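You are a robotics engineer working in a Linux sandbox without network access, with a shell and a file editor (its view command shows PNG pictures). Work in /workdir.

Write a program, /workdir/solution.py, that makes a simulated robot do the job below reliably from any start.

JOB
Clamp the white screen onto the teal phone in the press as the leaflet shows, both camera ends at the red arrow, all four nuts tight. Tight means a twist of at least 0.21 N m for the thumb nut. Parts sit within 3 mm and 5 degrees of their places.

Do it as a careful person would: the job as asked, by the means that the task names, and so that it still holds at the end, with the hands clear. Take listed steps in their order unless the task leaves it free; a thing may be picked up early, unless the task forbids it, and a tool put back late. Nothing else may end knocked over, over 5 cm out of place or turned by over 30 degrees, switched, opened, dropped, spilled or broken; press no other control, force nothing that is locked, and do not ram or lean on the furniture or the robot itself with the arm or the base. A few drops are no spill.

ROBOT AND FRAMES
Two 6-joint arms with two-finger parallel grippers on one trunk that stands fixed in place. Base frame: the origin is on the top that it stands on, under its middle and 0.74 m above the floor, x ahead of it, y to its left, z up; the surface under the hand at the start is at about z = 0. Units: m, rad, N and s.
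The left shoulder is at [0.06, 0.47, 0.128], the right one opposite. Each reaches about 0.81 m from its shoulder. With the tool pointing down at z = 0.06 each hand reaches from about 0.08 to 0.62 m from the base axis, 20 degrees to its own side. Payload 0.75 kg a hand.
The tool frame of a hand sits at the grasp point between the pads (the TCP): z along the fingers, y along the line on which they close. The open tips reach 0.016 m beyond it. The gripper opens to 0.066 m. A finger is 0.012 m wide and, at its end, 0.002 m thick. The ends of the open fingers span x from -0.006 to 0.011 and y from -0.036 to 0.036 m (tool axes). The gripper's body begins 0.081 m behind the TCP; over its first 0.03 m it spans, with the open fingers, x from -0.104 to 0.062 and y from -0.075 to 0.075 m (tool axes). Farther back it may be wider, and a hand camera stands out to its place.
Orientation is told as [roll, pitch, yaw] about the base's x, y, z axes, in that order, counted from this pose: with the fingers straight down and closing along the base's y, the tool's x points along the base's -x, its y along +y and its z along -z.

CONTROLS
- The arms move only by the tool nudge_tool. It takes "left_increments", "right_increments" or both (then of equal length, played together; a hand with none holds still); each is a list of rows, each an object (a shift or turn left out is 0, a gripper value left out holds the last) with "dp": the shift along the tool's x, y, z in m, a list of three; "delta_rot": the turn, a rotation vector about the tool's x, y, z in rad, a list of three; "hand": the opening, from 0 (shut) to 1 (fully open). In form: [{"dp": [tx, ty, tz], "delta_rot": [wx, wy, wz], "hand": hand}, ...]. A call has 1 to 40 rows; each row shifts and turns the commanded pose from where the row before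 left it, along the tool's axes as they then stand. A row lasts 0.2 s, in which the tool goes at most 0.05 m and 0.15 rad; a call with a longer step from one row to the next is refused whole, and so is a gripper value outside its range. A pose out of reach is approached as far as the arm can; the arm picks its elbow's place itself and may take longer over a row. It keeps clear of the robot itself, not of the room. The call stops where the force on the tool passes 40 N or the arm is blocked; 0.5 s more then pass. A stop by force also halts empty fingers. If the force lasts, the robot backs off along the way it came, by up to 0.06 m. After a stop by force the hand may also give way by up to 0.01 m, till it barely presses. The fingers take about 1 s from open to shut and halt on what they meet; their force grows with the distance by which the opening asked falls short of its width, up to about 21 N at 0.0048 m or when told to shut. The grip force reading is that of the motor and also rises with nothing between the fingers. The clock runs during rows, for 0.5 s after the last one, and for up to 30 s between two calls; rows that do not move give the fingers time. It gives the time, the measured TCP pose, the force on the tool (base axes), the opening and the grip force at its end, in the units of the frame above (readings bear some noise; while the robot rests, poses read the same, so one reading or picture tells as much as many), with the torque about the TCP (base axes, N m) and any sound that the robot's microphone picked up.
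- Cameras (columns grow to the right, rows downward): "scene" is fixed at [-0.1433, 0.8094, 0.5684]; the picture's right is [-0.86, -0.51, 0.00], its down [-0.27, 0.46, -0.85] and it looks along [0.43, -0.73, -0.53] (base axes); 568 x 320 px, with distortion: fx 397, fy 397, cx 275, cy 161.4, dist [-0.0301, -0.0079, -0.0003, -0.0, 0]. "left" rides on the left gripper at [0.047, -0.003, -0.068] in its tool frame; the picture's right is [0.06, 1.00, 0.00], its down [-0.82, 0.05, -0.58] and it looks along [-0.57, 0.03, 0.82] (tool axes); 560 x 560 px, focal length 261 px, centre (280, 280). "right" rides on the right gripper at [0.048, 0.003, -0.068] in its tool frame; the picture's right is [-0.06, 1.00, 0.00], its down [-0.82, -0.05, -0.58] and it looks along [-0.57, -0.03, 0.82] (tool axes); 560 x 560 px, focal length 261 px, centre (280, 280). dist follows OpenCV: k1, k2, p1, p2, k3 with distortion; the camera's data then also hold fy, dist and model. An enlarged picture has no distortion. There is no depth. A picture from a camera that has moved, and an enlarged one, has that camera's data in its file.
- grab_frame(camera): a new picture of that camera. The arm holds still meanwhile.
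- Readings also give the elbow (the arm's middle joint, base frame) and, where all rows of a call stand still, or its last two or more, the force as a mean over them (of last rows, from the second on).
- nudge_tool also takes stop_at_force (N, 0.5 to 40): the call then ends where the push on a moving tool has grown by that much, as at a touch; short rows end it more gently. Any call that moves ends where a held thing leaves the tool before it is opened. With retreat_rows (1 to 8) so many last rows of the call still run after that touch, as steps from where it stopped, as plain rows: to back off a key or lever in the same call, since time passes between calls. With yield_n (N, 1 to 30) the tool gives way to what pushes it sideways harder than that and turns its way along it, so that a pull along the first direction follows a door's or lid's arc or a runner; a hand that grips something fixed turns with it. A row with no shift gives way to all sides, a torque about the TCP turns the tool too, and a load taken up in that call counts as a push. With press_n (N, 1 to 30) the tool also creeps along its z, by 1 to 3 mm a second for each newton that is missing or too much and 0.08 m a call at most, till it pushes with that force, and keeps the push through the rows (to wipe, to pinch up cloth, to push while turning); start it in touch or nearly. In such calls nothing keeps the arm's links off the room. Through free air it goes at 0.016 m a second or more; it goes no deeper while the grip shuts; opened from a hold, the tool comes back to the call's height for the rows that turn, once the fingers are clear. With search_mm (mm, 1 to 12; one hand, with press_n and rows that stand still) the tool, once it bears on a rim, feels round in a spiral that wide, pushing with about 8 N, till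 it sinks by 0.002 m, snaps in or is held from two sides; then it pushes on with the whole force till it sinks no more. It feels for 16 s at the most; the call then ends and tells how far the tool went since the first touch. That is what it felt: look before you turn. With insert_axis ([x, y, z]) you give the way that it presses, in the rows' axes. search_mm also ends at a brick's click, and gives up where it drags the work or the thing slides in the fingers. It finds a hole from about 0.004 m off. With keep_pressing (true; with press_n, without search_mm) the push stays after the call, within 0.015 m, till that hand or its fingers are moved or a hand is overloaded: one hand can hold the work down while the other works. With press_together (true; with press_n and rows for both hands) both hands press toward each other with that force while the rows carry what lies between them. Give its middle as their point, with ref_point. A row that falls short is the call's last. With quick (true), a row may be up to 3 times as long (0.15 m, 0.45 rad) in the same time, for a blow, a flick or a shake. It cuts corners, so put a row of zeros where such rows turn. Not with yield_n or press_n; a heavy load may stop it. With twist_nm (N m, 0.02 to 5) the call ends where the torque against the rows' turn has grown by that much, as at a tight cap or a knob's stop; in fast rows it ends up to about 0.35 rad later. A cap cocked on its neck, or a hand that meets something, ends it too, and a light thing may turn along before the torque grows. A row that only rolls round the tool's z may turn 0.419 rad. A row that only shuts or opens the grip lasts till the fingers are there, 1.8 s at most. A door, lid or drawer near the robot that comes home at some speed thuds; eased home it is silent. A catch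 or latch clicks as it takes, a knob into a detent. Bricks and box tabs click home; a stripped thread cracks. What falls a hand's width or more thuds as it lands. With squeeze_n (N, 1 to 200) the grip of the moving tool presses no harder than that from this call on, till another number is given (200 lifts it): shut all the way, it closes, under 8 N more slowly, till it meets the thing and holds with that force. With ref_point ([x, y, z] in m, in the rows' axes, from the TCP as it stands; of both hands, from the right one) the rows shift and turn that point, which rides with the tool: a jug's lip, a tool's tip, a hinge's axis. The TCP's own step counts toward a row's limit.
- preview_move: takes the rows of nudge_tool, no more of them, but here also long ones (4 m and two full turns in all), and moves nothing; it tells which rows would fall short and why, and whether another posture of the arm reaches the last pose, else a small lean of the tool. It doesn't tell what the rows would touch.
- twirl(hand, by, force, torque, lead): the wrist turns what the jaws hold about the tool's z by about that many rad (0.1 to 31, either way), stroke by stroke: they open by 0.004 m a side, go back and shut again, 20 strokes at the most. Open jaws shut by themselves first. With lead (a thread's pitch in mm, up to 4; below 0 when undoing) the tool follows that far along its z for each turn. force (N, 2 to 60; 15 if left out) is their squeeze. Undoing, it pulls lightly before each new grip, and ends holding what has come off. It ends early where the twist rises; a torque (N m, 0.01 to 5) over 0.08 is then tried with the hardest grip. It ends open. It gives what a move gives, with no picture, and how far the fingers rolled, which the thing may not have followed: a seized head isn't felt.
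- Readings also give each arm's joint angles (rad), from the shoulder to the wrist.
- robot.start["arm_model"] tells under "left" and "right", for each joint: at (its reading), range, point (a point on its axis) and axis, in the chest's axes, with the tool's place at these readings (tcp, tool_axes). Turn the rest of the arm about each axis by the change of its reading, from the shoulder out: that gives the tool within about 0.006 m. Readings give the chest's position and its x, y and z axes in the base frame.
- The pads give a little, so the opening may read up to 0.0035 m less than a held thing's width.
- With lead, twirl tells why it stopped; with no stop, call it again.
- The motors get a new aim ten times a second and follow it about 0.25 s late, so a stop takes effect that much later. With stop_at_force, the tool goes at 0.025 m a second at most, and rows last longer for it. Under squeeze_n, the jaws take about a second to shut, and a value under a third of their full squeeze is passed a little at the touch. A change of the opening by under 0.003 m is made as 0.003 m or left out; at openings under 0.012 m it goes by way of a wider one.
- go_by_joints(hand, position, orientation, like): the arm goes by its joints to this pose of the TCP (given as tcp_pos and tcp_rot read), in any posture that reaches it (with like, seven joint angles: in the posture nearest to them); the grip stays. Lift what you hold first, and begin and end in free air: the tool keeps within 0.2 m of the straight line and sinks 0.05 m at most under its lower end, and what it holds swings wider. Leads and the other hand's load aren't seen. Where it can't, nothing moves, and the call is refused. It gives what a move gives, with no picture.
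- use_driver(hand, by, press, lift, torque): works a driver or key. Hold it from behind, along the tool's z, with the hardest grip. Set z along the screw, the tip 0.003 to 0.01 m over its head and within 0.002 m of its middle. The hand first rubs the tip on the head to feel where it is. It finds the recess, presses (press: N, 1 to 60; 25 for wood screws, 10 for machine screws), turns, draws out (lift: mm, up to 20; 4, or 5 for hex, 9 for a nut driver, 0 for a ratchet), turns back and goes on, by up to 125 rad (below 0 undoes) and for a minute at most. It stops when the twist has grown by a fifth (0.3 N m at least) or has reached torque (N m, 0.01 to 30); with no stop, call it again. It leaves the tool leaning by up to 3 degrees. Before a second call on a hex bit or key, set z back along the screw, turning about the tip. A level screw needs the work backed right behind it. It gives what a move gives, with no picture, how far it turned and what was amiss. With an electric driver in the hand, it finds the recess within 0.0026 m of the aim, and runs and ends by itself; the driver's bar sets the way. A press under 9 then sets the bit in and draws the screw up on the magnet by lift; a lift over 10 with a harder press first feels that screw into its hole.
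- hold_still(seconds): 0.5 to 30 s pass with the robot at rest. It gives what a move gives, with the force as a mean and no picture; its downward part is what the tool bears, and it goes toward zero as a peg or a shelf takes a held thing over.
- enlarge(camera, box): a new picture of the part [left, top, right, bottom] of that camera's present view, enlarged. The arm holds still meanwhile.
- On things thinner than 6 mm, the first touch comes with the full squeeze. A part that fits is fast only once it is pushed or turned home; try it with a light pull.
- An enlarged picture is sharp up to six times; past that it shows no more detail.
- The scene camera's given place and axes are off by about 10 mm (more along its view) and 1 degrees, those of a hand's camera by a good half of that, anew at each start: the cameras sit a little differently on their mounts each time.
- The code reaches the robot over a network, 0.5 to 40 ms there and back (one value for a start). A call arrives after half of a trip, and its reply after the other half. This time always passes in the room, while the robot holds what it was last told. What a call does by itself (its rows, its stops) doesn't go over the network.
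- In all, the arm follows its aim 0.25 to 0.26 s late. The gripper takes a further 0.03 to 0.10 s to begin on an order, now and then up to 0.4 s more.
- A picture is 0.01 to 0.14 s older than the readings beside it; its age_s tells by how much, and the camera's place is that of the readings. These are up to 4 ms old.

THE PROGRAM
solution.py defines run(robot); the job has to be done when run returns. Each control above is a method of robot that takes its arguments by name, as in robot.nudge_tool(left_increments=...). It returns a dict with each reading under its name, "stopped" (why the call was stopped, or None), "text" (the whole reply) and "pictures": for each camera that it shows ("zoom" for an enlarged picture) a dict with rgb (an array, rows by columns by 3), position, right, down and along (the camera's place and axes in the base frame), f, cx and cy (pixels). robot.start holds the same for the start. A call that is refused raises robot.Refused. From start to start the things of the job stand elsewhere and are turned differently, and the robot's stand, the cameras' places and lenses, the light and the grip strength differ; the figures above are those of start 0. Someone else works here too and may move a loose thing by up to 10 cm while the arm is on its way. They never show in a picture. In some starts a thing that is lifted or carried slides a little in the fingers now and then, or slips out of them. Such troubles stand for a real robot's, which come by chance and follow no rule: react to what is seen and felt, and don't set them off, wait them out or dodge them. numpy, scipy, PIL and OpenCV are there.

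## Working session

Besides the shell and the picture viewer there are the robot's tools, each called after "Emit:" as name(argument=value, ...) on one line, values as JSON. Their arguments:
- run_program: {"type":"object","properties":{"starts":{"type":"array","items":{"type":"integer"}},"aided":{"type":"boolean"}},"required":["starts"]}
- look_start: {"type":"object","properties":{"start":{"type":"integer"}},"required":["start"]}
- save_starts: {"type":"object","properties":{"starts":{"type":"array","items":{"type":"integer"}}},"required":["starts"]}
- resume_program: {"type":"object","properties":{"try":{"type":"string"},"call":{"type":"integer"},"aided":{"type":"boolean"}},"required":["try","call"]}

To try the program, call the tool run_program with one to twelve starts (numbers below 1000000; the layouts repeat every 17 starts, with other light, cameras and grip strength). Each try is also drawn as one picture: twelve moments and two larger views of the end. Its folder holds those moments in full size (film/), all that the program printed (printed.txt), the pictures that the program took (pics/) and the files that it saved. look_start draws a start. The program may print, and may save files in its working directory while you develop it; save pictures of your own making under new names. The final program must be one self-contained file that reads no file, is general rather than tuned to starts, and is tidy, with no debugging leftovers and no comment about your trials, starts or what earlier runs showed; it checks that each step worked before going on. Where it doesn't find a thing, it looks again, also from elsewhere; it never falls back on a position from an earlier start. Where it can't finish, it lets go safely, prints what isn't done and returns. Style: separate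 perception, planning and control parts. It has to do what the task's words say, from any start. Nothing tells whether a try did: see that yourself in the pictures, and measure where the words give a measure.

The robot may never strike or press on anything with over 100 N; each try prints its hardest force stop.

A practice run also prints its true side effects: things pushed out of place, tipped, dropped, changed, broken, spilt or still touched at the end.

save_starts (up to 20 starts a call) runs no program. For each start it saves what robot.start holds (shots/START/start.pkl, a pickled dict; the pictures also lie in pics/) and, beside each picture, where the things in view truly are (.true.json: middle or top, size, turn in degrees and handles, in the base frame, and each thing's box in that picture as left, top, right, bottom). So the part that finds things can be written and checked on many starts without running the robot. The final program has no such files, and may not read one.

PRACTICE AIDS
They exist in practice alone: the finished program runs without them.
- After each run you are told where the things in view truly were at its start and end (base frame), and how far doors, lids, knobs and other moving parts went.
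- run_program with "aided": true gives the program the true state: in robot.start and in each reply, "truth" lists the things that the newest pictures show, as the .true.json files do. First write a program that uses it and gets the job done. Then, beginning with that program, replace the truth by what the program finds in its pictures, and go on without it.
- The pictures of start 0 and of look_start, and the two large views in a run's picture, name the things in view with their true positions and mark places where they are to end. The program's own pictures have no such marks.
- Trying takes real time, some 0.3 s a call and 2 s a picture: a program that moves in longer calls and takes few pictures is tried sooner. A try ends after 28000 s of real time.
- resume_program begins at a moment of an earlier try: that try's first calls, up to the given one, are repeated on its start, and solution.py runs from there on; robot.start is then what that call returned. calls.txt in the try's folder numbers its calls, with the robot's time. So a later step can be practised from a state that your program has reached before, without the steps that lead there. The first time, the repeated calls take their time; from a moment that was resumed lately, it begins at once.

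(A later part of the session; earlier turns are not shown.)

```bash
cd /workdir && cat src/g_job.py | sed -n 1,420p
```

```text
# ======================================================================================
# The job
# ======================================================================================

OUTLOOKS = ((15, 360, 250, -5), (50, 380, 250, 0), (78, 330, 250, -10), (70, 160, 220, -20),
            (10, 160, 220, -20))
TIGHT = 0.28
PARKED = (-5, 250, 220, 0)
PRESS_VIEWS = ((230, 0.0, 0.0), (210, 1.3, 0.0), (210, 2.4, 0.1), (250, 0.0, 0.4),
               (210, -1.3, 0.0), (210, -2.4, 0.1), (190, 0.5, 0.2))


class Job:
    def __init__(self, robot):
        start = robot.start
        self.lenses = {side: start["pictures"][side] for side in SHOULDERS}
        self.calibration = Calibration(
            {side: Linkage(shoulder) for side, shoulder in SHOULDERS.items()},
            {side: inv(tool_reading(start, side)) @ camera_reading(lens)
             for side, lens in self.lenses.items()})
        self.world = World(self.calibration)
        self.planner = Planner(self.world)
        self.arms = {side: Arm(robot, side, self.calibration) for side in SHOULDERS}
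        self.parked = set()
        self.arm = self.arms["left"]
        self.home, self.tight = None, set()
        self.idle_twists = {side: [0.07] for side in SHOULDERS}

    # ---- Getting about and looking ----------------------------------------------------

    def use(self, side):
        """Makes this arm the working one, and takes the other out of its way."""
        for other in self.arms:
            if other != side:
                self.park(other)
        self.arm = self.arms[side]
        self.parked.discard(side)
        return self.arm

    def park(self, side):
        if side not in self.parked:
            self.arm = self.arms[side]
            self.travel(self.planner.outlook(side, *PARKED))
            self.parked.add(side)

    def travel(self, q, gap=None):
        arm = self.arm
        path = self.planner.route(arm.side, arm.q, q, max(arm.gap, gap or 0))
        if path is None:
            raise Trouble(f"the {arm.side} arm has no clear way")
        arm.follow(path, gap=gap)

    def look(self, points=None):
        """A view, enlarged about these points of the base frame if any are given."""
        arm, box = self.arm, None
        if points is not None:
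            lens = self.lenses[arm.side]
            seen = transform(inv(arm.tool() @ self.calibration.mount(arm.side)), points)
            pixels = seen[:, :2] / seen[:, 2:].clip(10) * lens["f"] + (lens["cx"], lens["cy"])
            full = lens["rgb"].shape[0]
            size = int(max(np.ptp(pixels, axis=0).max() + 40, full / 4))
            if size < 0.85 * full:
                corner = (pixels.min(0) + pixels.max(0) - size) / 2
                left, top = corner.clip(0, full - size).astype(int).tolist()
                box = [left, top, left + size, top + size]
        return self.world.prepare(arm.picture(box))

    def views_of(self, target, viewpoints=PRESS_VIEWS):
        """Takes the working arm round a point, and yields a view from each side."""
        for viewpoint in viewpoints:
            q = self.planner.viewpoint(self.arm.side, target, *viewpoint)
            if q is not None:
                self.travel(q, WIDE_OPEN)
                yield self.look()

    def views_of_press(self):
        return self.views_of(transform(self.calibration.press(), BASE.middle))

    def survey(self):
        """Calibrates both arms against the press, and maps the table."""
        world, views = self.world, []
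        for side in self.arms:
            arm, own = self.use(side), []
            for outlook in OUTLOOKS:
                self.travel(self.planner.outlook(side, *outlook))
                own.append(arm.picture())
            world.table_colours[side] = table_colour_of(
                own, [self.calibration.camera(view) for view in own])
            for view in own[:3]:
                world.learn_mount(view)
            views += [world.prepare(view) for view in own]
        if not world.find_press(views):
            raise Trouble("the press is not to be seen")
        for view in [view for view in views if world.sight_press(view) is None]:
            world.sight_press(view)
        world.find_arrow(views)
        world.find_leaflet(views)
        for side in reversed(self.arms):
            self.use(side)
            for view in self.views_of_press():
                world.sight_press(view)
                views.append(view)
        if not world.find_arrow(views):
            raise Trouble("the press's red arrow is not to be seen")
        world.find_leaflet(views)
        for kind in (PLATE, *FLATS, *SMALL):
            world.scan(views, kind)

    def search(self, kind, near):
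        """Looks all over the table for a thing of this kind, beginning near a point."""
        spots = np.r_[[near], grid((60, 220, 380, 540), range(-560, 561, 160))]
        for spot in spots[np.argsort(norm(spots - near, axis=1))]:
            self.use("left" if spot[1] > 0 else "right")
            for view in self.views_of(np.r_[spot, 0], PRESS_VIEWS[:1]):
                for other in {kind, *SMALL}:
                    self.world.scan([view], other)
            if self.world.loose(kind):
                return
        raise Trouble(f"no {kind.name} is to be seen")

    # ---- Taking and putting -----------------------------------------------------------

    def take(self, plan):
        """Picks the plan's part up; False if it turned out to lie elsewhere."""
        arm, world, part = self.arm, self.world, plan.part
        kind, grip, planned = part.kind, GRIPS[part.kind], part.place
        rise = rise_over(part.place)
        self.travel(arm.joints(raised(part.place @ plan.grasp, rise)), WIDE_OPEN)
        view = self.look()
        for other in {kind, *SMALL}:
            world.scan([view], other)
        change = to_twist(inv(planned) @ part.place)
        if part not in world.parts or norm(change[:2]) > 12 or abs(change[5]) > 0.3:
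            return False
        if self.planner.clearance(part.place @ plan.grasp, grip.width + grip.spare, [part]) < 0:
            return False
        ready = min(kind.height - grip.tips + 10, rise)
        arm.glide(raised(part.place @ plan.grasp, ready))
        before = part.place
        if not world.sight_loose(self.look(transform(part.place, kind.outline)), part):
            world.parts.remove(part)
            arm.lift(rise - ready + 10)
            return False
        if abs(yaw_of(inv(before) @ part.place)) > 0.3:
            arm.lift(rise - ready + 10)
            return False
        target = part.place @ plan.grasp
        arm.set_gap(grip.width + grip.spare)
        if norm((arm.tool() - target)[:2, 3]) > 2.0:
            arm.glide(raised(target, ready - 5))
        arm.glide(target, 6.0)
        if (arm.tool() - target)[2, 3] > 2.2:
            arm.glide(target, 6.0)
        note("take", kind.name, "at", part.place[:3, 3], "err", error(arm.tool(), target))
        hold = inv(arm.tool()) @ part.place
        arm.set_gap(0, squeeze_n=grip.squeeze)
        if not self.grips(kind):
            raise Trouble(f"the fingers did not close on the {kind.name}")
        hold[1, 3] = inv(plan.grasp)[1, 3]
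        part.hold = hold
        arm.lift(rise)
        self.check_hold()
        return True

    def grips(self, kind):
        return -5 < self.arm.gap - GRIPS[kind].width < 2.5

    def check_hold(self):
        """Measures how the carried part sits in the fingers."""
        part = self.world.carried()
        before = part.hold
        around = transform(self.arm.tool() @ part.hold, part.kind.outline)
        if not self.grips(part.kind) or not any(self.world.sight_held(self.look(points))
                                                for points in (around, None)):
            raise Trouble(f"the {part.kind.name} is not as it should be in the fingers")
        note("hold", error(part.hold, before), "gap", self.arm.gap, "SLID" if norm((part.hold - before)[:3, 3]) > 2 else "")

    def release(self):
        part = self.world.carried()
        self.arm.relax()
        self.arm.set_gap(GRIPS[part.kind].width + 7)
        part.hold = None

    def put_down(self, goal):
        """Sets the carried part down on the table."""
        arm, part = self.arm, self.world.carried()
        rise = rise_over(goal)
        self.travel(arm.joints(raised(goal @ inv(part.hold), rise)))
        with suppress(Trouble):
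            self.check_hold()
        target = goal @ inv(part.hold)
        arm.glide(raised(target, 12))
        arm.glide(raised(target, -1), 4.0, touching=True)
        part.place = levelled(arm.tool() @ part.hold, 0)
        self.release()
        arm.lift(rise)

    # ---- Fitting ----------------------------------------------------------------------

    def press_from_here(self):
        press = self.world.sight_press(self.look())
        note("press", press is not None and error(press, self.calibration.press()))
        return self.calibration.press() if press is None else press

    def line_up(self, seat):
        """Brings the carried part close over its seat; returns the tool's pose with it seated."""
        arm, part = self.arm, self.world.carried()
        kind, grip = part.kind, GRIPS[part.kind]
        press, entry = self.calibration.press(), max(grip.entry, -grip.tips)
        self.travel(arm.joints(raised(press @ seat @ inv(part.hold), rise_over(seat))))
        self.check_hold()
        if kind is not PLATE:
            press = self.press_from_here()
        hover = raised(press @ seat @ inv(part.hold), entry + 11)
        if kind is NUT:
            arm.glide(hover @ pose((-15, 0, 0)))
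            seen = self.world.sight_stud(self.look(transform(press @ seat, kind.outline)), seat)
            note("stud", seen is not None and error(seen, press))
            press = press if seen is None else seen
        elif kind is not PLATE:
            arm.glide(hover)
            press = self.press_from_here()
        self.check_hold()
        target = press @ seat @ inv(part.hold)
        room = self.planner.clearance(raised(target, max(0, 1 - grip.tips)), arm.gap)
        note("ready", error(arm.tool(), target), "room", room)
        if room < -1.5:
            raise Trouble(f"as the {kind.name} is held, the fingers do not fit into the press")
        arm.approach(raised(target, entry + 4), 1.0)
        note("above", error(arm.tool(), target))
        return target

    def lay_in(self, seat):
        """Lowers a flat part between the blocks until the fingertips meet what lies under it."""
        arm, part = self.arm, self.world.carried()
        target = self.line_up(seat)
        tips = transform(target, finger_corners(arm.gap, 1))[:, 2].min()
        arm.glide(raised(target, max(transform(self.calibration.press(), seat[:3, 3])[2] - tips, 0) + 0.5),
                  4.0, touching=True)
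        note("down", error(arm.tool(), target))

    def slide_in(self, seat):
        """Lowers a block into its pocket, or a sleeve or the plate onto the studs."""
        arm, kind = self.arm, self.world.carried().kind
        entry = GRIPS[kind].entry

        def height():
            return (arm.tool() - target)[2, 3]
        for _ in range(3):
            target = self.line_up(seat)
            arm.glide(raised(target, entry - 9), 3.0, touching=True)
            note("try", error(arm.tool(), target))
            if height() < entry - 2.5 or arm.feel_in(3, 6):
                note("in", error(arm.tool(), target))
                if height() > 1.5:
                    arm.glide(raised(target, -1), 4.0, touching=True)
                note("down", error(arm.tool(), target))
                return
            arm.lift(entry + 14 - height())
        raise Trouble(f"the {kind.name} does not go into its seat")

    def fit(self, seat):
        """Puts the carried part into its seat, and sees to it that it lies there."""
        part = self.world.carried()
        (self.lay_in if part.kind in FLATS else self.slide_in)(seat)
        self.release()
        part.seat = seat
        self.calibration.loosen_press(0.5, 0.004)
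        self.arm.lift(rise_over(seat))
        self.settle(part)

    def inspect(self, part):
        """A fitted part's pose in the frame of its seat, or None if it is not about there."""
        world, kind = self.world, part.kind
        here = [] if kind is PLATE else [self.look()]
        for view in itertools.islice(itertools.chain(here, self.views_of_press()), 4):
            press = self.calibration.press() if kind is PLATE else world.sight_press(view)
            if press is None:
                self.calibration.loosen_press(3, 0.03)
                continue
            seat = press @ part.seat
            sighting = world.sight(view, kind, [seat], spread(1, 1, 0.015, kind.spin(1)), [part])
            if sighting is None or sighting.support < 0.85:
                heights = np.linspace(0, GRIPS[kind].entry, 3)
                sighting = best_of([sighting, world.sight(
                    view, kind, [raised(seat, height) for height in heights],
                    spread(2.5, 2.5, min(0.15, 5 / kind.radius), kind.spin(3)), [part])])
            note("RESULT", kind.name, show(sighting), sighting and error(sighting.place, seat))
            if sighting:
                return inv(seat) @ sighting.place
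        return None

    def settle(self, part):
        """Pushes a fitted part home where it stands proud; one that is out of its seat is loose."""
        kind, grip = part.kind, GRIPS[part.kind]
        spots = np.c_[grip.pushes, np.full(len(grip.pushes), PLATE_THICKNESS if kind is PLATE else kind.height)]
        for pushes in range(4):
            offset = self.inspect(part)
            if offset is None:
                self.world.parts.remove(part)
                raise Trouble(f"the {kind.name} is not to be seen in its seat")
            place = self.world.place_of(part) @ offset
            proud = (transform(offset, spots) - spots)[:, 2]
            astray = norm(offset[:2, 3]) > 2.8 or kind.period and abs(yaw_of(offset)) > 0.08
            if not astray and proud.max() < (7 if kind is SLEEVE else 2.2):
                return
            if astray or pushes == 3 or kind is SLEEVE or kind is PLATE and proud.min() > grip.entry - 4:
                break
            self.push(transform(place, spots[proud.argmax()]), proud.max(), part)
        part.place, part.seat = settled(place), None
        raise Trouble(f"the {kind.name} is not in its seat")

    def push(self, point, depth, part):
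        """Pushes a point of a part down with the shut fingertips."""
        choice = self.planner.push(point, [part])
        if choice is None:
            return
        arm, tool = self.use(choice[0]), choice[1]
        note("PUSH", point, depth)
        self.travel(arm.joints(raised(tool, 45)), 0)
        arm.glide(raised(tool, 5))
        arm.glide(raised(tool, -depth - (14 if part.kind is PLATE else 6)), 3.0, touching=True)
        note("pushed", error(arm.tool(), tool))
        arm.glide(raised(tool, 45))

    # ---- The nuts ---------------------------------------------------------------------

    def start_nut(self, seat):
        """Sets the carried nut on its stud and turns it until the thread holds it."""
        arm, nut, press = self.arm, self.world.carried(), self.calibration.press()
        turning = self.planner.turning(arm.side, raised(press @ seat, GRIPS[NUT].entry))
        if turning is None:
            raise Trouble("the hand has no room to turn the nut")
        tool, low, high = turning
        seat = level_pose(*seat[:3, 3], yaw_of(inv(press) @ tool @ level_pose(0, 0, 0, low) @ nut.hold))
        for _ in range(3):
            target = self.line_up(seat)
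            if norm(nut.hold[:2, 3]) > 2.8 or tilt_of(nut.hold) < np.pi - 0.06:
                raise Trouble("the nut sits askew in the fingers")
            arm.glide(raised(target, GRIPS[NUT].entry - 5), 3.0, touching=True)
            note("down", error(arm.tool(), target))
            nut.seat = raised(seat, GRIPS[NUT].entry)
            arm.roll(high - arm.q[5])
            arm.glide(raised(arm.tool(), 5), 3.0, touching=True)
            self.check_hold()
            height = (arm.tool() @ nut.hold - press @ seat)[2, 3]
            note("started", height, truth("nut", arm.tool()[:3, 3]))
            if height < GRIPS[NUT].entry + 0.8:
                return self.release()
            nut.seat = None
            arm.lift(12)
        raise Trouble("the nut does not take the thread")

    def straddle(self, nut, stroke):
        """Sets the open fingers round a nut on its stud, with room for a stroke if there is any.

        Returns the angle by which the hand can then turn.
        """
        arm, world = self.arm, self.world
        arm.set_gap(NUT_OPEN)
        turning = self.planner.turning(arm.side, world.place_of(nut))
        if turning is None:
            raise Trouble("the hand has no room to turn the nut")
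        _, low, high = turning
        start = max(low, min(arm.q[5], high - stroke))
        arm.roll(start - arm.q[5])
        for _ in range(4):
            place = world.sight_nut(self.look(transform(world.place_of(nut), NUT.outline)), nut)
            if place is None:
                place = world.sight_nut(self.look(), nut)
            if place is None:
                raise Trouble("the nut is not to be seen on its stud")
            target = min((place @ grasp for grasp in grasps(NUT, 0)),
                         key=lambda tool: abs(arm.joints(tool)[5] - start - 0.1))
            miss = (arm.tool() - target)[:3, 3]
            note("nut", "z %.2f" % place[2, 3], miss, truth("nut", place[:3, 3]))
            if norm(miss[:2]) < 1.5 and -1.8 < miss[2] < 2.2:
                break
            arm.glide(target, 4.0)
            arm.relax()
        arm.roll(arm.joints(target)[5] - arm.q[5])
        return high - arm.q[5]

    def tighten(self, room):
        """Turns the gripped nut on in small steps; True once its twist has reached `TIGHT`."""
        arm = self.arm
        idle = np.clip(np.median(self.idle_twists[arm.side]), 0.04, 0.15)
        end, step = arm.q[5] + room, 0.04
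        while arm.q[5] < end:
            arm.roll(step, PITCH)
            twist = arm.twist() - idle
            if twist > 0.1:
                twist = arm.twist(4) - idle
            note("twist %.2f idle %.2f q6 %.3f gap %.1f" % (twist, idle, arm.q[5], arm.gap), truth("nut", arm.tool()[:3, 3]))
            if twist >= TIGHT and self.grips(NUT):
                return True
            if twist > 0.1:
                end, step = min(end, arm.q[5] + 0.8), 0.025
            else:
                step = min(1.5 * step, 0.13)
        return False

    def fasten(self, nut):
        """Spins a started nut down with a light grip, and tightens it with the hardest."""
        arm = self.arm

        def free_turn():
            return (nut.seat[2, 3] - NUT_SEAT - 0.6) / PITCH * TURN
        for _ in range(24):
            room = self.straddle(nut, max(free_turn(), 0) + 3.5)
            spinning = free_turn() > 1
            arm.set_gap(0, squeeze_n=11 if spinning else 200)
            if not self.grips(NUT):
                raise Trouble("the fingers did not close on the nut")
            if spinning:
                with suppress(Stopped):
                    arm.roll(min(room, free_turn()), PITCH, twist_nm=0.1)
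                    self.idle_twists[arm.side].append(arm.twist())
```

```bash
cd /workdir && cat src/g_job.py | sed -n 420,600p; cat src/f_control.py
```

```text
                    self.idle_twists[arm.side].append(arm.twist())
                continue
            tight = self.tighten(room)
            arm.relax()
            if tight:
                self.tight.add(nut)
                arm.set_gap(NUT_OPEN)
                arm.lift(25)
                return self.check_press()
        raise Trouble("the nut does not get tight")

    def go_to_nut(self, nut):
        """Brings an open hand down round a nut on its stud."""
        for _ in range(2):
            place = self.world.place_of(nut)
            side = self.planner.turner(place)
            if side is None:
                raise Trouble("no arm has room to turn the nut")
            arm = self.use(side)
            tool, low, high = self.planner.turning(side, place)
            tool = tool @ level_pose(0, 0, 0, max(low, min(0, high - 3.5)))
            self.travel(arm.joints(raised(tool, 25)), NUT_OPEN + 6)
            seen = self.world.sight_nut(self.look(transform(place, NUT.outline)), nut)
            if seen is not None:
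                arm.glide(shifted(tool, (seen - place)[:3, 3]), 6.0)
                return arm.relax()
            self.check_press()
        self.world.parts.remove(nut)
        raise Trouble("a nut is missing from its stud")

    def pull_press(self):
        """Slides the press by its handle a little toward the arms, for a stud out of their reach."""
        world, plate = self.world, self.world.fitted(PLATE)[0]
        shift = self.planner.pull(self.home)
        note("PULL", shift)
        for nut in world.loose(NUT):
            local = transform(inv(shifted(self.calibration.press(), shift)), nut.place[None, :3, 3])
            if BASE.shape.distance(local)[0] < NUT.radius + 12:
                self.move_aside(nut, shift)
        plate.place = world.place_of(plate)
        plan = self.planner.transfer([plate], [shifted(plate.place, shift)])
        if plan is None:
            raise Trouble("no arm can slide the press")
        arm, grasp = self.use(plan.side), plate.place @ plan.grasp
        self.travel(arm.joints(raised(grasp, 35)), GRIPS[PLATE].width + GRIPS[PLATE].spare)
        arm.glide(grasp, 6.0)
        arm.set_gap(0, squeeze_n=200)
        start = arm.tool()
        goal = aim = shifted(start, shift)
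        for _ in range(4):
            arm.glide(aim, 3.0, touching=True)
            short = (goal - arm.tool())[:3, 3] * (1, 1, 0)
            note("pulled", short, truth("base"), arm.reply[arm.side + "_wrist_force"])
            if norm(short) < 2:
                break
            aim = shifted(aim, short * min(1, 5 / norm(short)))
        arm.relax()
        arm.set_gap(GRIPS[PLATE].width + GRIPS[PLATE].spare)
        self.calibration.loosen_press(4, 0.05, shifted(self.calibration.press(), shift - short))
        arm.lift(35)
        self.check_press()

    def move_aside(self, part, way):
        """Sets a loose part down on the table some way farther on."""
        spots = self.planner.free_spots(part, part.place[:2, 3] + 100 * way[:2] / norm(way))[:3]
        plan = self.planner.transfer([part], [level_pose(*spot) for spot in spots])
        if plan is None:
            raise Trouble(f"a {part.kind.name} cannot be moved out of the way")
        self.use(plan.side)
        if not self.take(plan):
            raise Trouble(f"the {part.kind.name} lies elsewhere")
        self.put_down(plan.goal)

    def check_press(self):
        """Finds the press again after work that may have shifted it."""
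        self.calibration.loosen_press(2, 0.012)
        for view in self.views_of_press():
            before = self.calibration.press()
            if self.world.sight_press(view) is not None:
                note("check press", error(self.calibration.press(), before), truth("base"))
                return
            self.calibration.loosen_press(5, 0.04)
        raise Trouble("the press is no longer to be seen")

    # ---- The order of work ------------------------------------------------------------

    def let_go(self):
        """Sets down what the working hand carries, if it can, and lifts the open hand clear."""
        arm, part = self.arm, self.world.carried()
        if part and part.seat is None and arm.gap > 3:
            with suppress(Trouble):
                arm.lift(max(TRAVEL_HEIGHT + 25 - (arm.tool() @ part.hold)[2, 3], 5))
                goal = self.planner.resting_place(arm.side, part, arm.tool())
                if goal is not None:
                    return self.put_down(goal)
        if part:
            part.hold = None
            if part.seat is None:
                self.world.parts.remove(part)
        with suppress(Trouble):
            arm.set_gap(arm.gap + 8)
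            arm.lift(max(130 - arm.tool()[2, 3], 10))

    def fit_one(self, kind, seats):
        """Brings one thing of a kind to one of these seats, or a step nearer to that."""
        if not self.world.loose(kind):
            self.search(kind, self.arm.tool()[:2, 3])
        plan = self.planner.fitting(self.world.loose(kind), seats)
        if plan is None:
            raise Trouble(f"no arm can bring a {kind.name} to its seat")
        note("PLAN", kind.name, plan.side, "cost %.2f" % plan.cost, "tilt %.0f" % np.degrees(np.pi - tilt_of(plan.grasp)), "seat" if plan.seat is not None else "table", plan.goal[:2, 3])
        self.planner.failures.append((plan.side, plan.part.place @ plan.grasp))
        self.use(plan.side)
        if kind is PLATE and plan.seat is not None and not overlaps(kind, plan.part.place, plan.goal):
            self.travel(self.arm.joints(raised(plan.goal @ plan.grasp, 45)), WIDE_OPEN)
            self.calibration.loosen_press(2, 0.01)
            self.press_from_here()
        if self.take(plan):
            if plan.seat is None:
                self.put_down(plan.goal)
            elif kind is NUT:
                self.start_nut(plan.seat)
                self.fasten(plan.part)
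            else:
                self.fit(plan.seat)
            checkpoint(self)
        self.planner.failures.pop()

    def advance_nuts(self):
        """Does the next thing that the nuts need."""
        world, press = self.world, self.calibration.press()
        slack = [nut for nut in world.fitted(NUT) if nut not in self.tight]
        seats = [seat for seat in world.free_seats(NUT) if self.planner.turner(press @ seat)]
        if slack:
            self.go_to_nut(slack[0])
            self.fasten(slack[0])
        elif seats:
            self.fit_one(NUT, seats)
        else:
            self.pull_press()

    def persist(self, step, done, tries):
        """Repeats a step until its work is done, recovering from what goes wrong on the way."""
        problem = None
        for _ in range(tries):
            if done():
                return
            try:
                step()
            except Trouble as trouble:
                note("TROUBLE", trouble)
                problem = trouble
                self.let_go()
        if not done():
            raise problem or Trouble("the work does not get on")

    def work(self):
        world = self.world
        if not world.has_press:
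            self.survey()
            self.home = self.calibration.press()
            checkpoint(self)
        for kind in (BLOCK, *FLATS, SLEEVE, PLATE):
            self.persist(lambda: self.fit_one(kind, world.free_seats(kind)),
                         lambda: not world.free_seats(kind), 8 + 4 * len(seats_of(kind)))
        for _ in range(2):
            self.tight = set()
            self.persist(self.advance_nuts, lambda: len(self.tight) == 4, 26)
        for side in self.arms:
            self.park(side)
        note("DONE")


def run(robot):
    Job(robot).work()


# ======================================================================================
# Control
# ======================================================================================

def tool_reading(reply, side):
    turn = Rotation.from_euler("xyz", reply[side + "_tcp_rot"]).as_matrix()
    return pose(1000 * np.array(reply[side + "_tcp_pos"]), turn @ FINGERS_DOWN)


def camera_reading(picture):
    left, _, right = np.linalg.svd(np.c_[picture["right"], picture["down"], picture["along"]])
    return pose(1000 * np.array(picture["position"]), left @ right)


class Stopped(Trouble):
    """A move ended early."""


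class Arm:
    """Moves one arm to true poses in spite of the friction in its soft joints.

    A joint comes to rest short of its aim by its `FRICTION` band, so each is aimed that much
    beyond its goal. The robot takes only steps from its last aim, which it does not report;
    `aim` is the estimate of that, with the variance `doubt` for each joint.
    """

    FRICTION = np.array([0.003, 0.016, 0.0085, 0.003, 0.0045, 0.004])
    SCATTER = (0.0012 + 0.2 * FRICTION) ** 2

    def __init__(self, robot, side, calibration):
        self.robot, self.side, self.calibration = robot, side, calibration
        self.linkage = calibration.linkages[side]
        self.reply = self.q = self.gap = self.aim = self.doubt = None
        self.read(robot.start)
        self.take_aim_as_reached()

    def read(self, reply):
        self.reply = reply
        self.q = self.linkage.inverse(tool_reading(reply, self.side))
        self.gap = 1000 * reply[self.side + "_finger_gap"]

    def take_aim_as_reached(self):
        self.aim, self.doubt = self.linkage.forward(self.q), np.full(6, 0.01 ** 2)

    def tool(self):
        return self.calibration.tool(self.side, self.q)

    def lead(self):
        return self.linkage.inverse(self.aim) - self.q

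    def joints(self, tool):
        q = self.calibration.joints(self.side, tool)
        if q is None:
            raise Trouble(f"a pose is out of the {self.side} arm's reach")
        return q

    def send(self, rows, **options):
        for first in range(0, len(rows), 40):
            self.read(self.robot.nudge_tool(**{self.side + "_increments": rows[first:first + 40]},
                                            **options))
            if self.reply["stopped"] or "out of reach" in self.reply["text"]:
                self.take_aim_as_reached()
                raise Stopped(self.reply["stopped"] or "the arm fell short")

    def rows_to(self, q):
        """The rows that take the aim straight to these joint angles."""
        aim = self.linkage.forward(q)
        shift, turn = aim[:3, 3] - self.aim[:3, 3], to_twist(inv(self.aim) @ aim)[3:]
        count = int(np.ceil(max(norm(shift) / 48, norm(turn) / 0.145, 1)))
        axes = [self.aim[:3, :3] @ cv2.Rodrigues(turn * k / count)[0] for k in range(count)]
        self.aim = aim
        return [{"dp": (shift @ axis / count / 1000).tolist(), "delta_rot": (turn / count).tolist()}
                for axis in axes]

    def follow(self, path, gap=None, touching=False, **options):
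        """Passes through these joint angles and comes to rest at the last."""
        ways = path[-1] - np.array([*path[::-1], self.q])
        heading = np.array([way[np.argmax(abs(way) > 2 * band) or -1]
                            for way, band in zip(ways.T, self.FRICTION)])
        moving, start = abs(heading) > 0.001, self.q
        lead = np.where(moving, self.FRICTION * np.sign(heading), self.lead())
        rows = [row for q in path for row in self.rows_to(q + lead)] + [{}]
        if gap is not None:
            rows[0]["hand"] = gap / WIDE_OPEN
        self.send(rows, **options)
        if not touching:
            slid = moving & (abs(self.q - start) > 0.004)
            self.doubt += (0.00015 * norm(ways[-1] * (10, 20, 20, 10, 10, 10)) + 0.001) ** 2
            gain = np.where(slid, self.doubt / (self.doubt + self.SCATTER), 0)
            likely = (self.lead() - gain * (self.lead() - lead)).clip(-1.8 * self.FRICTION,
                                                                      1.8 * self.FRICTION)
            self.aim, self.doubt = self.linkage.forward(self.q + likely), self.doubt * (1 - gain)

    def glide(self, tool, step=12.0, **options):
        """Goes straight to a pose, by about `step` for each row."""
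        start = self.tool()
        shift, turn = (tool - start)[:3, 3], to_twist(inv(start) @ tool)[3:]
        count = int(np.ceil(max(norm(shift) / step, norm(turn) / 0.1, 1)))
        self.follow([self.joints(shifted(start @ from_twist(np.r_[0, 0, 0, share * turn]), share * shift))
                     for share in np.linspace(0, 1, count + 1)[1:]], **options)

    def approach(self, tool, tolerance):
        """Comes down to a pose from above, anew while it ends farther off to a side than that."""
        for attempt in range(4):
            if attempt or norm((self.tool() - tool)[:2, 3]) > 4:
                self.glide(raised(tool, 8))
            self.glide(tool, 4.0)
            if norm((self.tool() - tool)[:2, 3]) < tolerance * (1 + attempt / 5):
                return

    def roll(self, angle, pitch=0.0, **options):
        """Turns the last joint alone, and follows a thread of this pitch along its axis."""
        angle = np.clip(self.q[5] + angle, -2.95, 2.95) - self.q[5]
        count, sink = int(abs(angle) / 0.4) + 1, pitch * angle / TURN
        self.aim = self.aim @ level_pose(0, 0, sink, angle)
        row = {"dp": [0, 0, sink / count / 1000], "delta_rot": [0, 0, angle / count]}
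        self.send([row] * count + [{}], **options)

    def twist(self, readings=1):
        """The mean torque with which the last joint turns the hand on, in N m."""
        torques = []
        for k in range(readings):
            if k:
                self.send([{}])
            torques.append(self.reply[self.side + "_ft_torque"])
        return -tool_reading(self.reply, self.side)[:3, 2] @ np.mean(torques, axis=0)

    def lift(self, height, step=12.0, **options):
        """Goes straight up by that much, or as far as the arm reaches."""
        for share in (1, 0.8, 0.6, 0.4):
            tool = raised(self.tool(), share * height)
            q = self.calibration.joints(self.side, tool)
            if q is not None and q[2] > Linkage.ELBOW_BEND + 0.2:
                return self.glide(tool, step, **options)
        raise Trouble(f"the {self.side} arm cannot lift its hand")

    def feel_in(self, width, force):
        """Feels in a spiral for the opening under what the hand holds; True if it sank in."""
        down = (self.tool()[:3, :3].T @ (0, 0, -1)).tolist()
        try:
            self.send([{}] * 3, press_n=force, search_mm=width, insert_axis=down)
        except Stopped as stop:
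            return "sank" in str(stop)
        self.take_aim_as_reached()
        return False

    def relax(self):
        """Takes the strain out of the joints, so that the hand stops leaning on what it holds."""
        self.send(self.rows_to(self.q) + [{}])

    def set_gap(self, gap, **options):
        self.send([{"hand": float(np.clip(gap / WIDE_OPEN, 0, 1))}, {}], **options)

    def picture(self, box=None):
        """A view from the hand's camera at rest, enlarged to a box of pixels if one is given."""
        self.send([{}])
        if box is None:
            picture = self.robot.grab_frame(camera=self.side)["pictures"][self.side]
        else:
            picture = self.robot.enlarge(camera=self.side, box=box)["pictures"]["zoom"]
        return View(picture, self.side, self.q, self.gap)
```

```bash
cd /workdir && cat src/e_planning.py; cat dev/hooks.py
```

```text
# ======================================================================================
# Planning
# ======================================================================================

WIDE_OPEN, NUT_OPEN = 66.0, 40.0
PULL_LIMIT = 44
TRAVEL_HEIGHT = 72.0
TILTS = np.radians([0, 6, -6, 12, -12, 18, -18, 24, -24, 30, -30])


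@dataclass
class Grip:
    """How a kind is held.

    `spots` are the places between the pads with the way the hand faces, `tips` the height of
    the fingertips over the thing's bottom, `spare` how much wider than the thing the fingers
    open, and `entry` how far over its seat it first meets what guides it in. `pushes` are the
    places on its top where a fingertip can push it home.
    """
    width: float
    spots: list
    tips: float
    spare: float
    squeeze: float
    entry: float
    pushes: np.ndarray


def flat_grip(kind):
    walls = BASE_TOP - POCKET_DEPTH + BLOCK_HEIGHT
    pushes = [(60, 0), (-60, 0), (0, 27), (0, -27)] if kind is BEZEL else grid((-42, 42), (-18, 18))
    return Grip(58, [(0, 0, 0), (0, 0, np.pi)], -5.0, 8, 12, walls - seats_of(kind)[0][2, 3],
                np.array(pushes))


GRIPS = {
    BLOCK: Grip(24, [(8, 0, 0), (8, 0, np.pi), (0, 8, np.pi / 2), (0, 8, -np.pi / 2)],
                11.0, 14, 200, POCKET_DEPTH, np.array([(9, 9), (9, -8), (-8, 9)])),
    SLEEVE: Grip(17.9, [(0, 0, k * TURN / 12) for k in range(12)], 10.0, 16, 200,
                 STUD_TOP - BASE_TOP, np.zeros((1, 2))),
    NUT: Grip(27, [(0, 0, (k + 0.5) * TURN / 12) for k in range(12)], 3.5, 14, 200,
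              STUD_TOP - NUT_SEAT, np.zeros((1, 2))),
    PLATE: Grip(20.5, [(0, 0, 0), (0, 0, np.pi)], 16.0, 20, 200, STUD_TOP - PLATE_SEAT,
                grid((-62, 62), (-42, 42))),
    **{kind: flat_grip(kind) for kind in FLATS},
}


def grasps(kind, tilt):
    """The tool's poses in a thing's frame that hold it with this tilt."""
    grip = GRIPS[kind]
    contact = (0 if kind is NUT else PAD_CENTRE, 0, FINGER_TIP - min(kind.height - grip.tips, 14) / 2)
    for x, y, facing in grip.spots:
        axes = tool_axes(facing, tilt)
        lowest = transform(pose(rotation=axes), finger_corners(0, 1))[:, 2].min()
        yield pose((*((x, y) - (axes @ contact)[:2]), grip.tips - lowest), axes)


def rise_over(place):
    """How far over a pose a thing travels."""
    return max(TRAVEL_HEIGHT - place[2, 3], 25)


def turns_of(kind, place):
    """All poses in which a thing looks as it does at `place`."""
    count = round(TURN / kind.period) if kind.period else 12
    return [place @ level_pose(0, 0, 0, k * TURN / count) for k in range(count)]


def box_points(x0, x1, half_y, z0, z1):
    return np.array(list(itertools.product(np.linspace(x0, x1, 4), np.linspace(-half_y, half_y, 5),
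                                           np.linspace(z0, z1, 3))))


def finger_points():
    """Points all over the hull of one shut finger."""
    sections = finger_corners(0, 1).reshape(3, 4, 3)[:, [0, 1, 3, 2]]
    points = []
    for back in (0, 3, 6, 10, 14, 19, 24, 30, 38, 48, 60, 75):
        share = np.interp(back, (0, 38, 75), (0, 1, 2))
        k = min(int(share), 1)
        ring = sections[k] + (share - k) * (sections[k + 1] - sections[k])
        for start, end in zip(ring, np.roll(ring, 1, 0)):
            points += list(np.linspace(start, end, int(norm(end - start) / 6) + 2)[:-1])
    return np.array(points)


FINGER_POINTS = finger_points()
BODY_POINTS = np.vstack([box_points(-35, 35, 75, -130, -81), box_points(-104, -30, 30, -111, -81),
                         box_points(-130, -30, 30, -165, -105), box_points(30, 62, 24, -111, -58),
                         box_points(-40, 40, 40, -230, -130)])
BODY_MARGIN = 8.0


@dataclass
class Transfer:
    """One arm takes a part with `grasp`, the tool's pose in the part, to the pose `goal`.

    With `seat` given, that is the goal in the press's frame; otherwise it lies on the table.
    """
    cost: float
    side: str
    part: Part
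    grasp: np.ndarray
    goal: np.ndarray
    seat: np.ndarray = None


class Planner:
    """Chooses arms, grasps and ways that are within reach and clear of everything known."""

    def __init__(self, world):
        self.world, self.calibration = world, world.calibration
        self.failures = []

    def clearance(self, tool, gap, without=(), carried=None):
        """The least distance of the hand, and of what it carries, from the things around."""
        finger = FINGER_POINTS + (0, gap / 2, 0)
        points = [finger, finger * (1, -1, 1), BODY_POINTS]
        margins = [np.zeros(2 * len(finger)), np.full(len(BODY_POINTS), BODY_MARGIN)]
        if carried:
            points.append(transform(carried.hold, carried.kind.outline))
            margins.append(np.zeros(len(carried.kind.outline)))
        points, margins = transform(tool, np.vstack(points)), np.concatenate(margins)
        least = 30.0
        for kind, place in self.world.things(without):
            local = transform(inv(place), points)
            near = (norm(local[:, :2], axis=1) < kind.radius + 30) & (local[:, 2] < kind.height + 30)
            if near.any():
                least = min(least, (kind.shape.distance(local[near]) - margins[near]).min())
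        return least

    def strain(self, side, tool):
        """How awkward a pose is for an arm; infinite when it cannot be had."""
        q = self.calibration.joints(side, tool)
        if q is None or (q < Linkage.LOW + 0.1).any() or (q > Linkage.HIGH - 0.1).any():
            return np.inf
        bend = q[2] - Linkage.ELBOW_BEND
        if bend < 0.25 or q[4] < 0.3:
            return np.inf
        return 4 * max(0, 0.8 - bend) ** 2 + 0.04 * q[5] ** 2 + max(0, abs(q[5]) - 2.5)

    def descent_cost(self, side, tool, rise, gap, without):
        """The cost of coming straight down to a pose from `rise` above it."""
        cost = max(self.strain(side, raised(tool, height)) for height in (0, rise))
        if cost == np.inf:
            return cost
        room = self.clearance(tool, gap, without)
        if room < 1.0 or self.clearance(raised(tool, rise), WIDE_OPEN, without) < 1.0:
            return np.inf
        from_stand = STAND.shape.distance(transform(tool, BODY_POINTS)).min()
        repeats = sum(side == other and norm(to_twist(inv(tool) @ failed) * (1, 1, 1, 100, 100, 100)) < 15
                      for other, failed in self.failures)
        return cost + 0.25 * max(0, 4.5 - room) ** 2 + max(0, 35 - from_stand) / 10 + 1.5 * repeats

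    def push(self, point, without):
        """The arm and tool pose that best set the shut fingertips on a point, or None."""
        options = []
        for side, tilt, k in itertools.product(SHOULDERS, TILTS[:7], range(8)):
            axes = tool_axes(k * TURN / 8, tilt)
            tool = pose(point - axes @ (PAD_CENTRE, 0, FINGER_TIP), axes)
            options.append((self.descent_cost(side, tool, 45, 0, without) + 10 * tilt ** 2, side, tool))
        cost, side, tool = min(options, key=lambda option: option[0])
        return (side, tool) if cost < np.inf else None

    def transfer(self, parts, goals, tilts=TILTS):
        """The best way to bring any of these parts to any of these poses, or None."""
        kind = parts[0].kind
        grip, best, known = GRIPS[kind], None, {}

        def cost_at(side, place, grasp, gap, without):
            tool = place @ grasp
            key = side, (tool.round(2) + 0.0).tobytes()
            if key not in known:
                known[key] = self.descent_cost(side, tool, rise_over(place), gap, without)
            return known[key]

        for tilt in tilts:
            leaning = 6 * tilt ** 2
            if best and best.cost < leaning:
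                break
            for side, grasp in itertools.product(SHOULDERS, grasps(kind, tilt)):
                take, part = min(((cost_at(side, p.place, grasp, grip.width + grip.spare, [p]), p)
                                  for p in parts), key=lambda entry: entry[0])
                if take == np.inf:
                    continue
                for goal in (turn for goal in goals for turn in turns_of(kind, goal)):
                    cost = leaning + take + cost_at(side, raised(goal, max(0, 1 - grip.tips)), grasp,
                                                    grip.width + 6, [part])
                    if cost < (best.cost if best else np.inf):
                        best = Transfer(cost, side, part, grasp, goal)
        return best

    def fitting(self, parts, seats):
        """The next transfer toward a seat: straight there, or to a handier place on the table."""
        press = self.calibration.press()
        goals = [press @ seat for seat in seats]
        tilts = TILTS[:1] if parts[0].kind is NUT else TILTS
        direct = self.transfer(parts, goals, tilts)
        if direct is None or direct.cost > 2.2:
            by_table = self.hand_over(parts, goals, tilts)
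            if by_table and (direct is None or by_table.cost + 1.5 < direct.cost):
                return by_table
        if direct:
            direct.seat = inv(press) @ direct.goal
        return direct

    def turning(self, side, place):
        """The tool's pose on a nut with the last joint at zero, and the range in which that joint
        can turn there; None if this arm cannot work the nut."""
        tool = levelled(place) @ next(grasps(NUT, 0))
        q = self.calibration.joints(side, tool)
        if q is None:
            return None
        tool = tool @ level_pose(0, 0, 0, -q[5])
        if self.strain(side, raised(tool, rise_over(place))) == np.inf:
            return None
        angles = np.linspace(-2.62, 2.62, 21)
        free = [self.clearance(tool @ level_pose(0, 0, 0, angle), NUT_OPEN, [BASE, *self.world.parts]) > 2
                for angle in angles]
        runs = [list(run) for clear, run in itertools.groupby(range(21), free.__getitem__) if clear]
        longest = max(runs, key=len, default=[])
        return (tool, angles[longest[0]], angles[longest[-1]]) if len(longest) > 6 else None

    def turner(self, place):
        """The arm that works a nut at this pose best, or None."""
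        able = [side for side in SHOULDERS if self.turning(side, place)]
        return min(able, key=lambda side: norm(place[:2, 3] - SHOULDERS[side][:2]), default=None)

    def pull(self, home):
        """The least shift of the press after which the arms reach all its studs; it stays within
        `PULL_LIMIT` of `home`."""
        press = self.calibration.press()
        studs = transform(press, [seat[:3, 3] for seat in seats_of(NUT)])[:, :2]
        shifts = np.vstack([circle(radius, 48) for radius in range(4, PULL_LIMIT + 1, 2)])
        shifts += (home - press)[:2, 3]
        reach = np.min([norm(studs + shifts[:, None] - shoulder[:2], axis=2)
                        for shoulder in SHOULDERS.values()], axis=0).max(1)
        return np.r_[shifts[np.argmin(reach.clip(555) + 0.1 * norm(shifts, axis=1))], 0]

    def free_spots(self, part, near):
        """Places on the table with room all round for a part and the fingers, nearest first."""
        spots = grid(range(120, 500, 20), range(-420, 421, 20))
        spots = spots[np.argsort(norm(spots - near, axis=1))]
        room = np.full(len(spots), np.inf)
        for kind, place in self.world.things([part]):
            local = transform(inv(place), np.c_[spots, np.full(len(spots), kind.rest + 1)])
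            room = np.minimum(room, kind.shape.distance(local) - (25 if kind in FLATS else 0))
        return spots[room > part.kind.radius + 22]

    def resting_place(self, side, part, tool):
        """A free place on the table where an arm can set down the part that it holds, or None."""
        yaw = yaw_of(tool @ part.hold)
        for spot in self.free_spots(part, 0.7 * tool[:2, 3] + 0.3 * np.array(SHOULDERS[side][:2]))[:60:3]:
            goal = level_pose(*spot, 0, yaw)
            if self.descent_cost(side, goal @ inv(part.hold), TRAVEL_HEIGHT, WIDE_OPEN, ()) < 1:
                return goal
        return None

    def hand_over(self, parts, goals, tilts):
        """A transfer to a spot on the table from which an arm reaches a goal well."""
        part, best = min(parts, key=lambda p: abs(p.place[1, 3])), None
        yaws = np.arange(4) * TURN / 8 if part.kind not in (NUT, SLEEVE) else (0,)
        for near in ((200, 0), (200, -70), (200, 70), (300, -260), (300, 260)):
            for spot, yaw in itertools.product(self.free_spots(part, near)[:1], yaws):
                first = self.transfer([part], [level_pose(*spot, 0, yaw)])
                if first is None or best and first.cost > best.cost:
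                    continue
                before, part.place = part.place, first.goal
                second = self.transfer([part], goals, tilts)
                part.place = before
                if second and (best is None or first.cost + second.cost < best.cost):
                    first.cost += second.cost
                    best = first
            if best and best.cost < 0.6:
                break
        return best

    def route(self, side, start, end, gap):
        """Joint angles along a clear way from one posture to another, or None."""
        linkage = self.calibration.linkages[side]

        def leg(a, b):
            heights = [linkage.forward(q)[2, 3] for q in (a, b)]
            travel = max(abs(b - a).max() / 0.09, abs(b - a)[0] / 0.06, 1)
            path = []
            for share in np.linspace(0, 1, int(np.ceil(travel)) + 1)[1:]:
                q = a + share * (b - a)
                tool = linkage.forward(q)
                sag = np.interp(share, (0, 1), heights) - tool[2, 3]
                level = linkage.inverse(raised(tool, sag)) if sag > 0 else None
                path.append(q if level is None else level)
            return path

        def lifted(q, height):
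            tool = linkage.forward(q)
            inward = np.r_[linkage.shoulder[:2] - tool[:2, 3], 0] / 600
            for pull in range(0, 200, 20):
                higher = linkage.inverse(shifted(raised(tool, height), pull * inward))
                if higher is not None and higher[2] > 0.55:
                    return higher
            return q

        def room(q):
            return self.clearance(self.calibration.tool(side, q), gap, (), self.world.carried())

        needed = min(8.0, room(start) - 1, room(end) - 1)
        turn = np.clip((start[0] + end[0]) / 2, -1, 1)
        inner = linkage.inverse(pose(linkage.shoulder + rot_z(turn) @ (260, 0, 90), tool_axes(turn)))
        for stops in ([], *([lifted(start, h), lifted(end, h)] for h in (35, 90)),
                      [lifted(start, 50), inner, lifted(end, 50)]):
            stops = [start, *stops, end]
            path = [q for a, b in zip(stops, stops[1:]) for q in leg(a, b)]
            if all(room(q) >= needed for q in path):
                return path
        return None

    def viewpoint(self, side, target, distance, swing=0.0, tilt=0.0):
        """Joint angles at which the camera sees a point below its fingertips, or None.

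        The hand faces away from its shoulder, but for `swing`.
        """
        away = np.subtract(target, SHOULDERS[side])
        eye = self.calibration.mount(side)[:3, 3]
        for more, ahead in itertools.product((0, 0.2, 0.4), (0.22, 0.4)):
            axes = tool_axes(np.arctan2(away[1], away[0]) + swing, tilt + more)
            tool = pose(target - axes @ (eye + distance * np.array([-np.sin(ahead), 0, np.cos(ahead)])),
                        axes)
            if self.strain(side, tool) < np.inf and self.clearance(tool, WIDE_OPEN) > 15:
                return self.calibration.joints(side, tool)
        return None

    def outlook(self, side, bearing, radius, height, tilt):
        """Joint angles with the tool at a bearing toward the other arm, in degrees like `tilt`."""
        turn = np.radians(bearing if side == "right" else -bearing)
        spot = (*SHOULDERS[side][:2], height) + rot_z(turn) @ (radius, 0, 0)
        return self.calibration.linkages[side].inverse(pose(spot, tool_axes(turn, np.radians(tilt))))


# ---- development hooks ----
import time, pickle, io, os, sys, traceback, base64, zlib
np.set_printoptions(precision=2, suppress=True, linewidth=200)
_LOG = []
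_STATE = {"calls": 0, "time": 0.0, "out": None}


def note(*args):
    print("[%d %.0fs]" % (_STATE["calls"], _STATE["time"]), *[round(float(a), 2) if isinstance(a, float) else a for a in args], file=_STATE["out"] or sys.stdout, flush=True)


def show(s):
    return 'None' if s is None else 'sup %.2f col %.2f seen %.2f' % (s.support, s.colour, s.seen)


def error(a, b):
    return np.r_[(a - b)[:3, 3], np.degrees(Rotation.from_matrix(a[:3, :3] @ b[:3, :3].T).as_rotvec())]


class _Pickler(pickle.Pickler):
    def persistent_id(self, obj):
        if isinstance(obj, Kind):
            return obj.name
        if isinstance(obj, _Recorder):
            return "robot"
        if isinstance(obj, type) and obj in (Job, Arm, World, Planner, Calibration, Linkage, Part, Transfer):
            return "class " + obj.__name__
        if isinstance(obj, np.ndarray) and obj.ndim == 3 and obj.dtype == np.uint8:
            return "rgb %d" % obj.shape[0]


def dump_job(job):
    f = io.BytesIO()
    _Pickler(f, 2).dump(job)
    return f.getvalue()


def load_job(data, robot):
    class U(pickle.Unpickler):
        def persistent_load(self, name):
            if name == "robot":
                return robot
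            if name.startswith("class "):
                return globals()[name[6:]]
            if name.startswith("rgb "):
                return np.zeros((int(name[4:]),) * 2 + (3,), np.uint8)
            return [k for k in list(globals().values()) if isinstance(k, Kind) and k.name == name][0]
    return U(io.BytesIO(data)).load()


def checkpoint(job):
    if _STATE["out"]:
        open("ck_%d.pkl" % _STATE["calls"], "wb").write(dump_job(job))
    note("checkpoint")


def _slim(r):
    r = dict(r)
    r["pictures"] = {k: {**p, "rgb": cv2.imencode(".png", p["rgb"])[1].tobytes()} for k, p in (r.get("pictures") or {}).items()}
    return r


class _Recorder:
    def __init__(self, robot):
        self._robot, self.start, self.Refused = robot, robot.start, robot.Refused
        self._file = open("log.pkl", "wb")
        pickle.dump(("start", {}, _slim(robot.start)), self._file)

    def __getattr__(self, name):
        def call(**kw):
            _STATE["calls"] += 1
            r = getattr(self._robot, name)(**kw)
            _STATE["time"] = r.get("time", _STATE["time"])
            if r.get("truth"):
                _STATE["truth"] = r["truth"]
            pickle.dump((name, kw, _slim(r)), self._file)
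            self._file.flush()
            odd = [l for l in r["text"].split("\n") if any(w in l for w in ("sound", "reach", "left the")) and "stopped in" not in l]
            if odd or r["stopped"]:
                note("ODD", name, r["stopped"], odd)
            return r
        return call


_RESUME = None


def _main(job):
    job.work()


def run(robot):
    _STATE["out"] = open("out.txt", "w")
    robot = _Recorder(robot)
    began = time.time()
    try:
        if _RESUME:
            _STATE["calls"] = _RESUME[0]
            job = load_job(zlib.decompress(base64.b64decode(_RESUME[1])), robot)
        else:
            job = Job(robot)
        _main(job)
    except Exception:
        note(traceback.format_exc())
        print(traceback.format_exc().strip().split("\n")[-1])
    note("end; real %.0f s, cpu %.0f s" % (time.time() - began, time.process_time()))


def truth(name, near=None):
    T = [t for t in _STATE.get("truth", []) if name in t["name"]]
    if near is not None:
        T.sort(key=lambda t: norm(np.array(t["centre"]) * 1e3 - near))
    return [(np.array(t["centre"]) * 1e3, t["yaw"], t["tilt"], t["foot_top_z"]) for t in T[:1]]


def brief(r):
    return [l for l in r["text"].split("\n") if not l.startswith(("left", "right_tcp", "right_joint", "right_elbow", "right_wrist", "right_f", "right_g", "chest", "time"))]
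```

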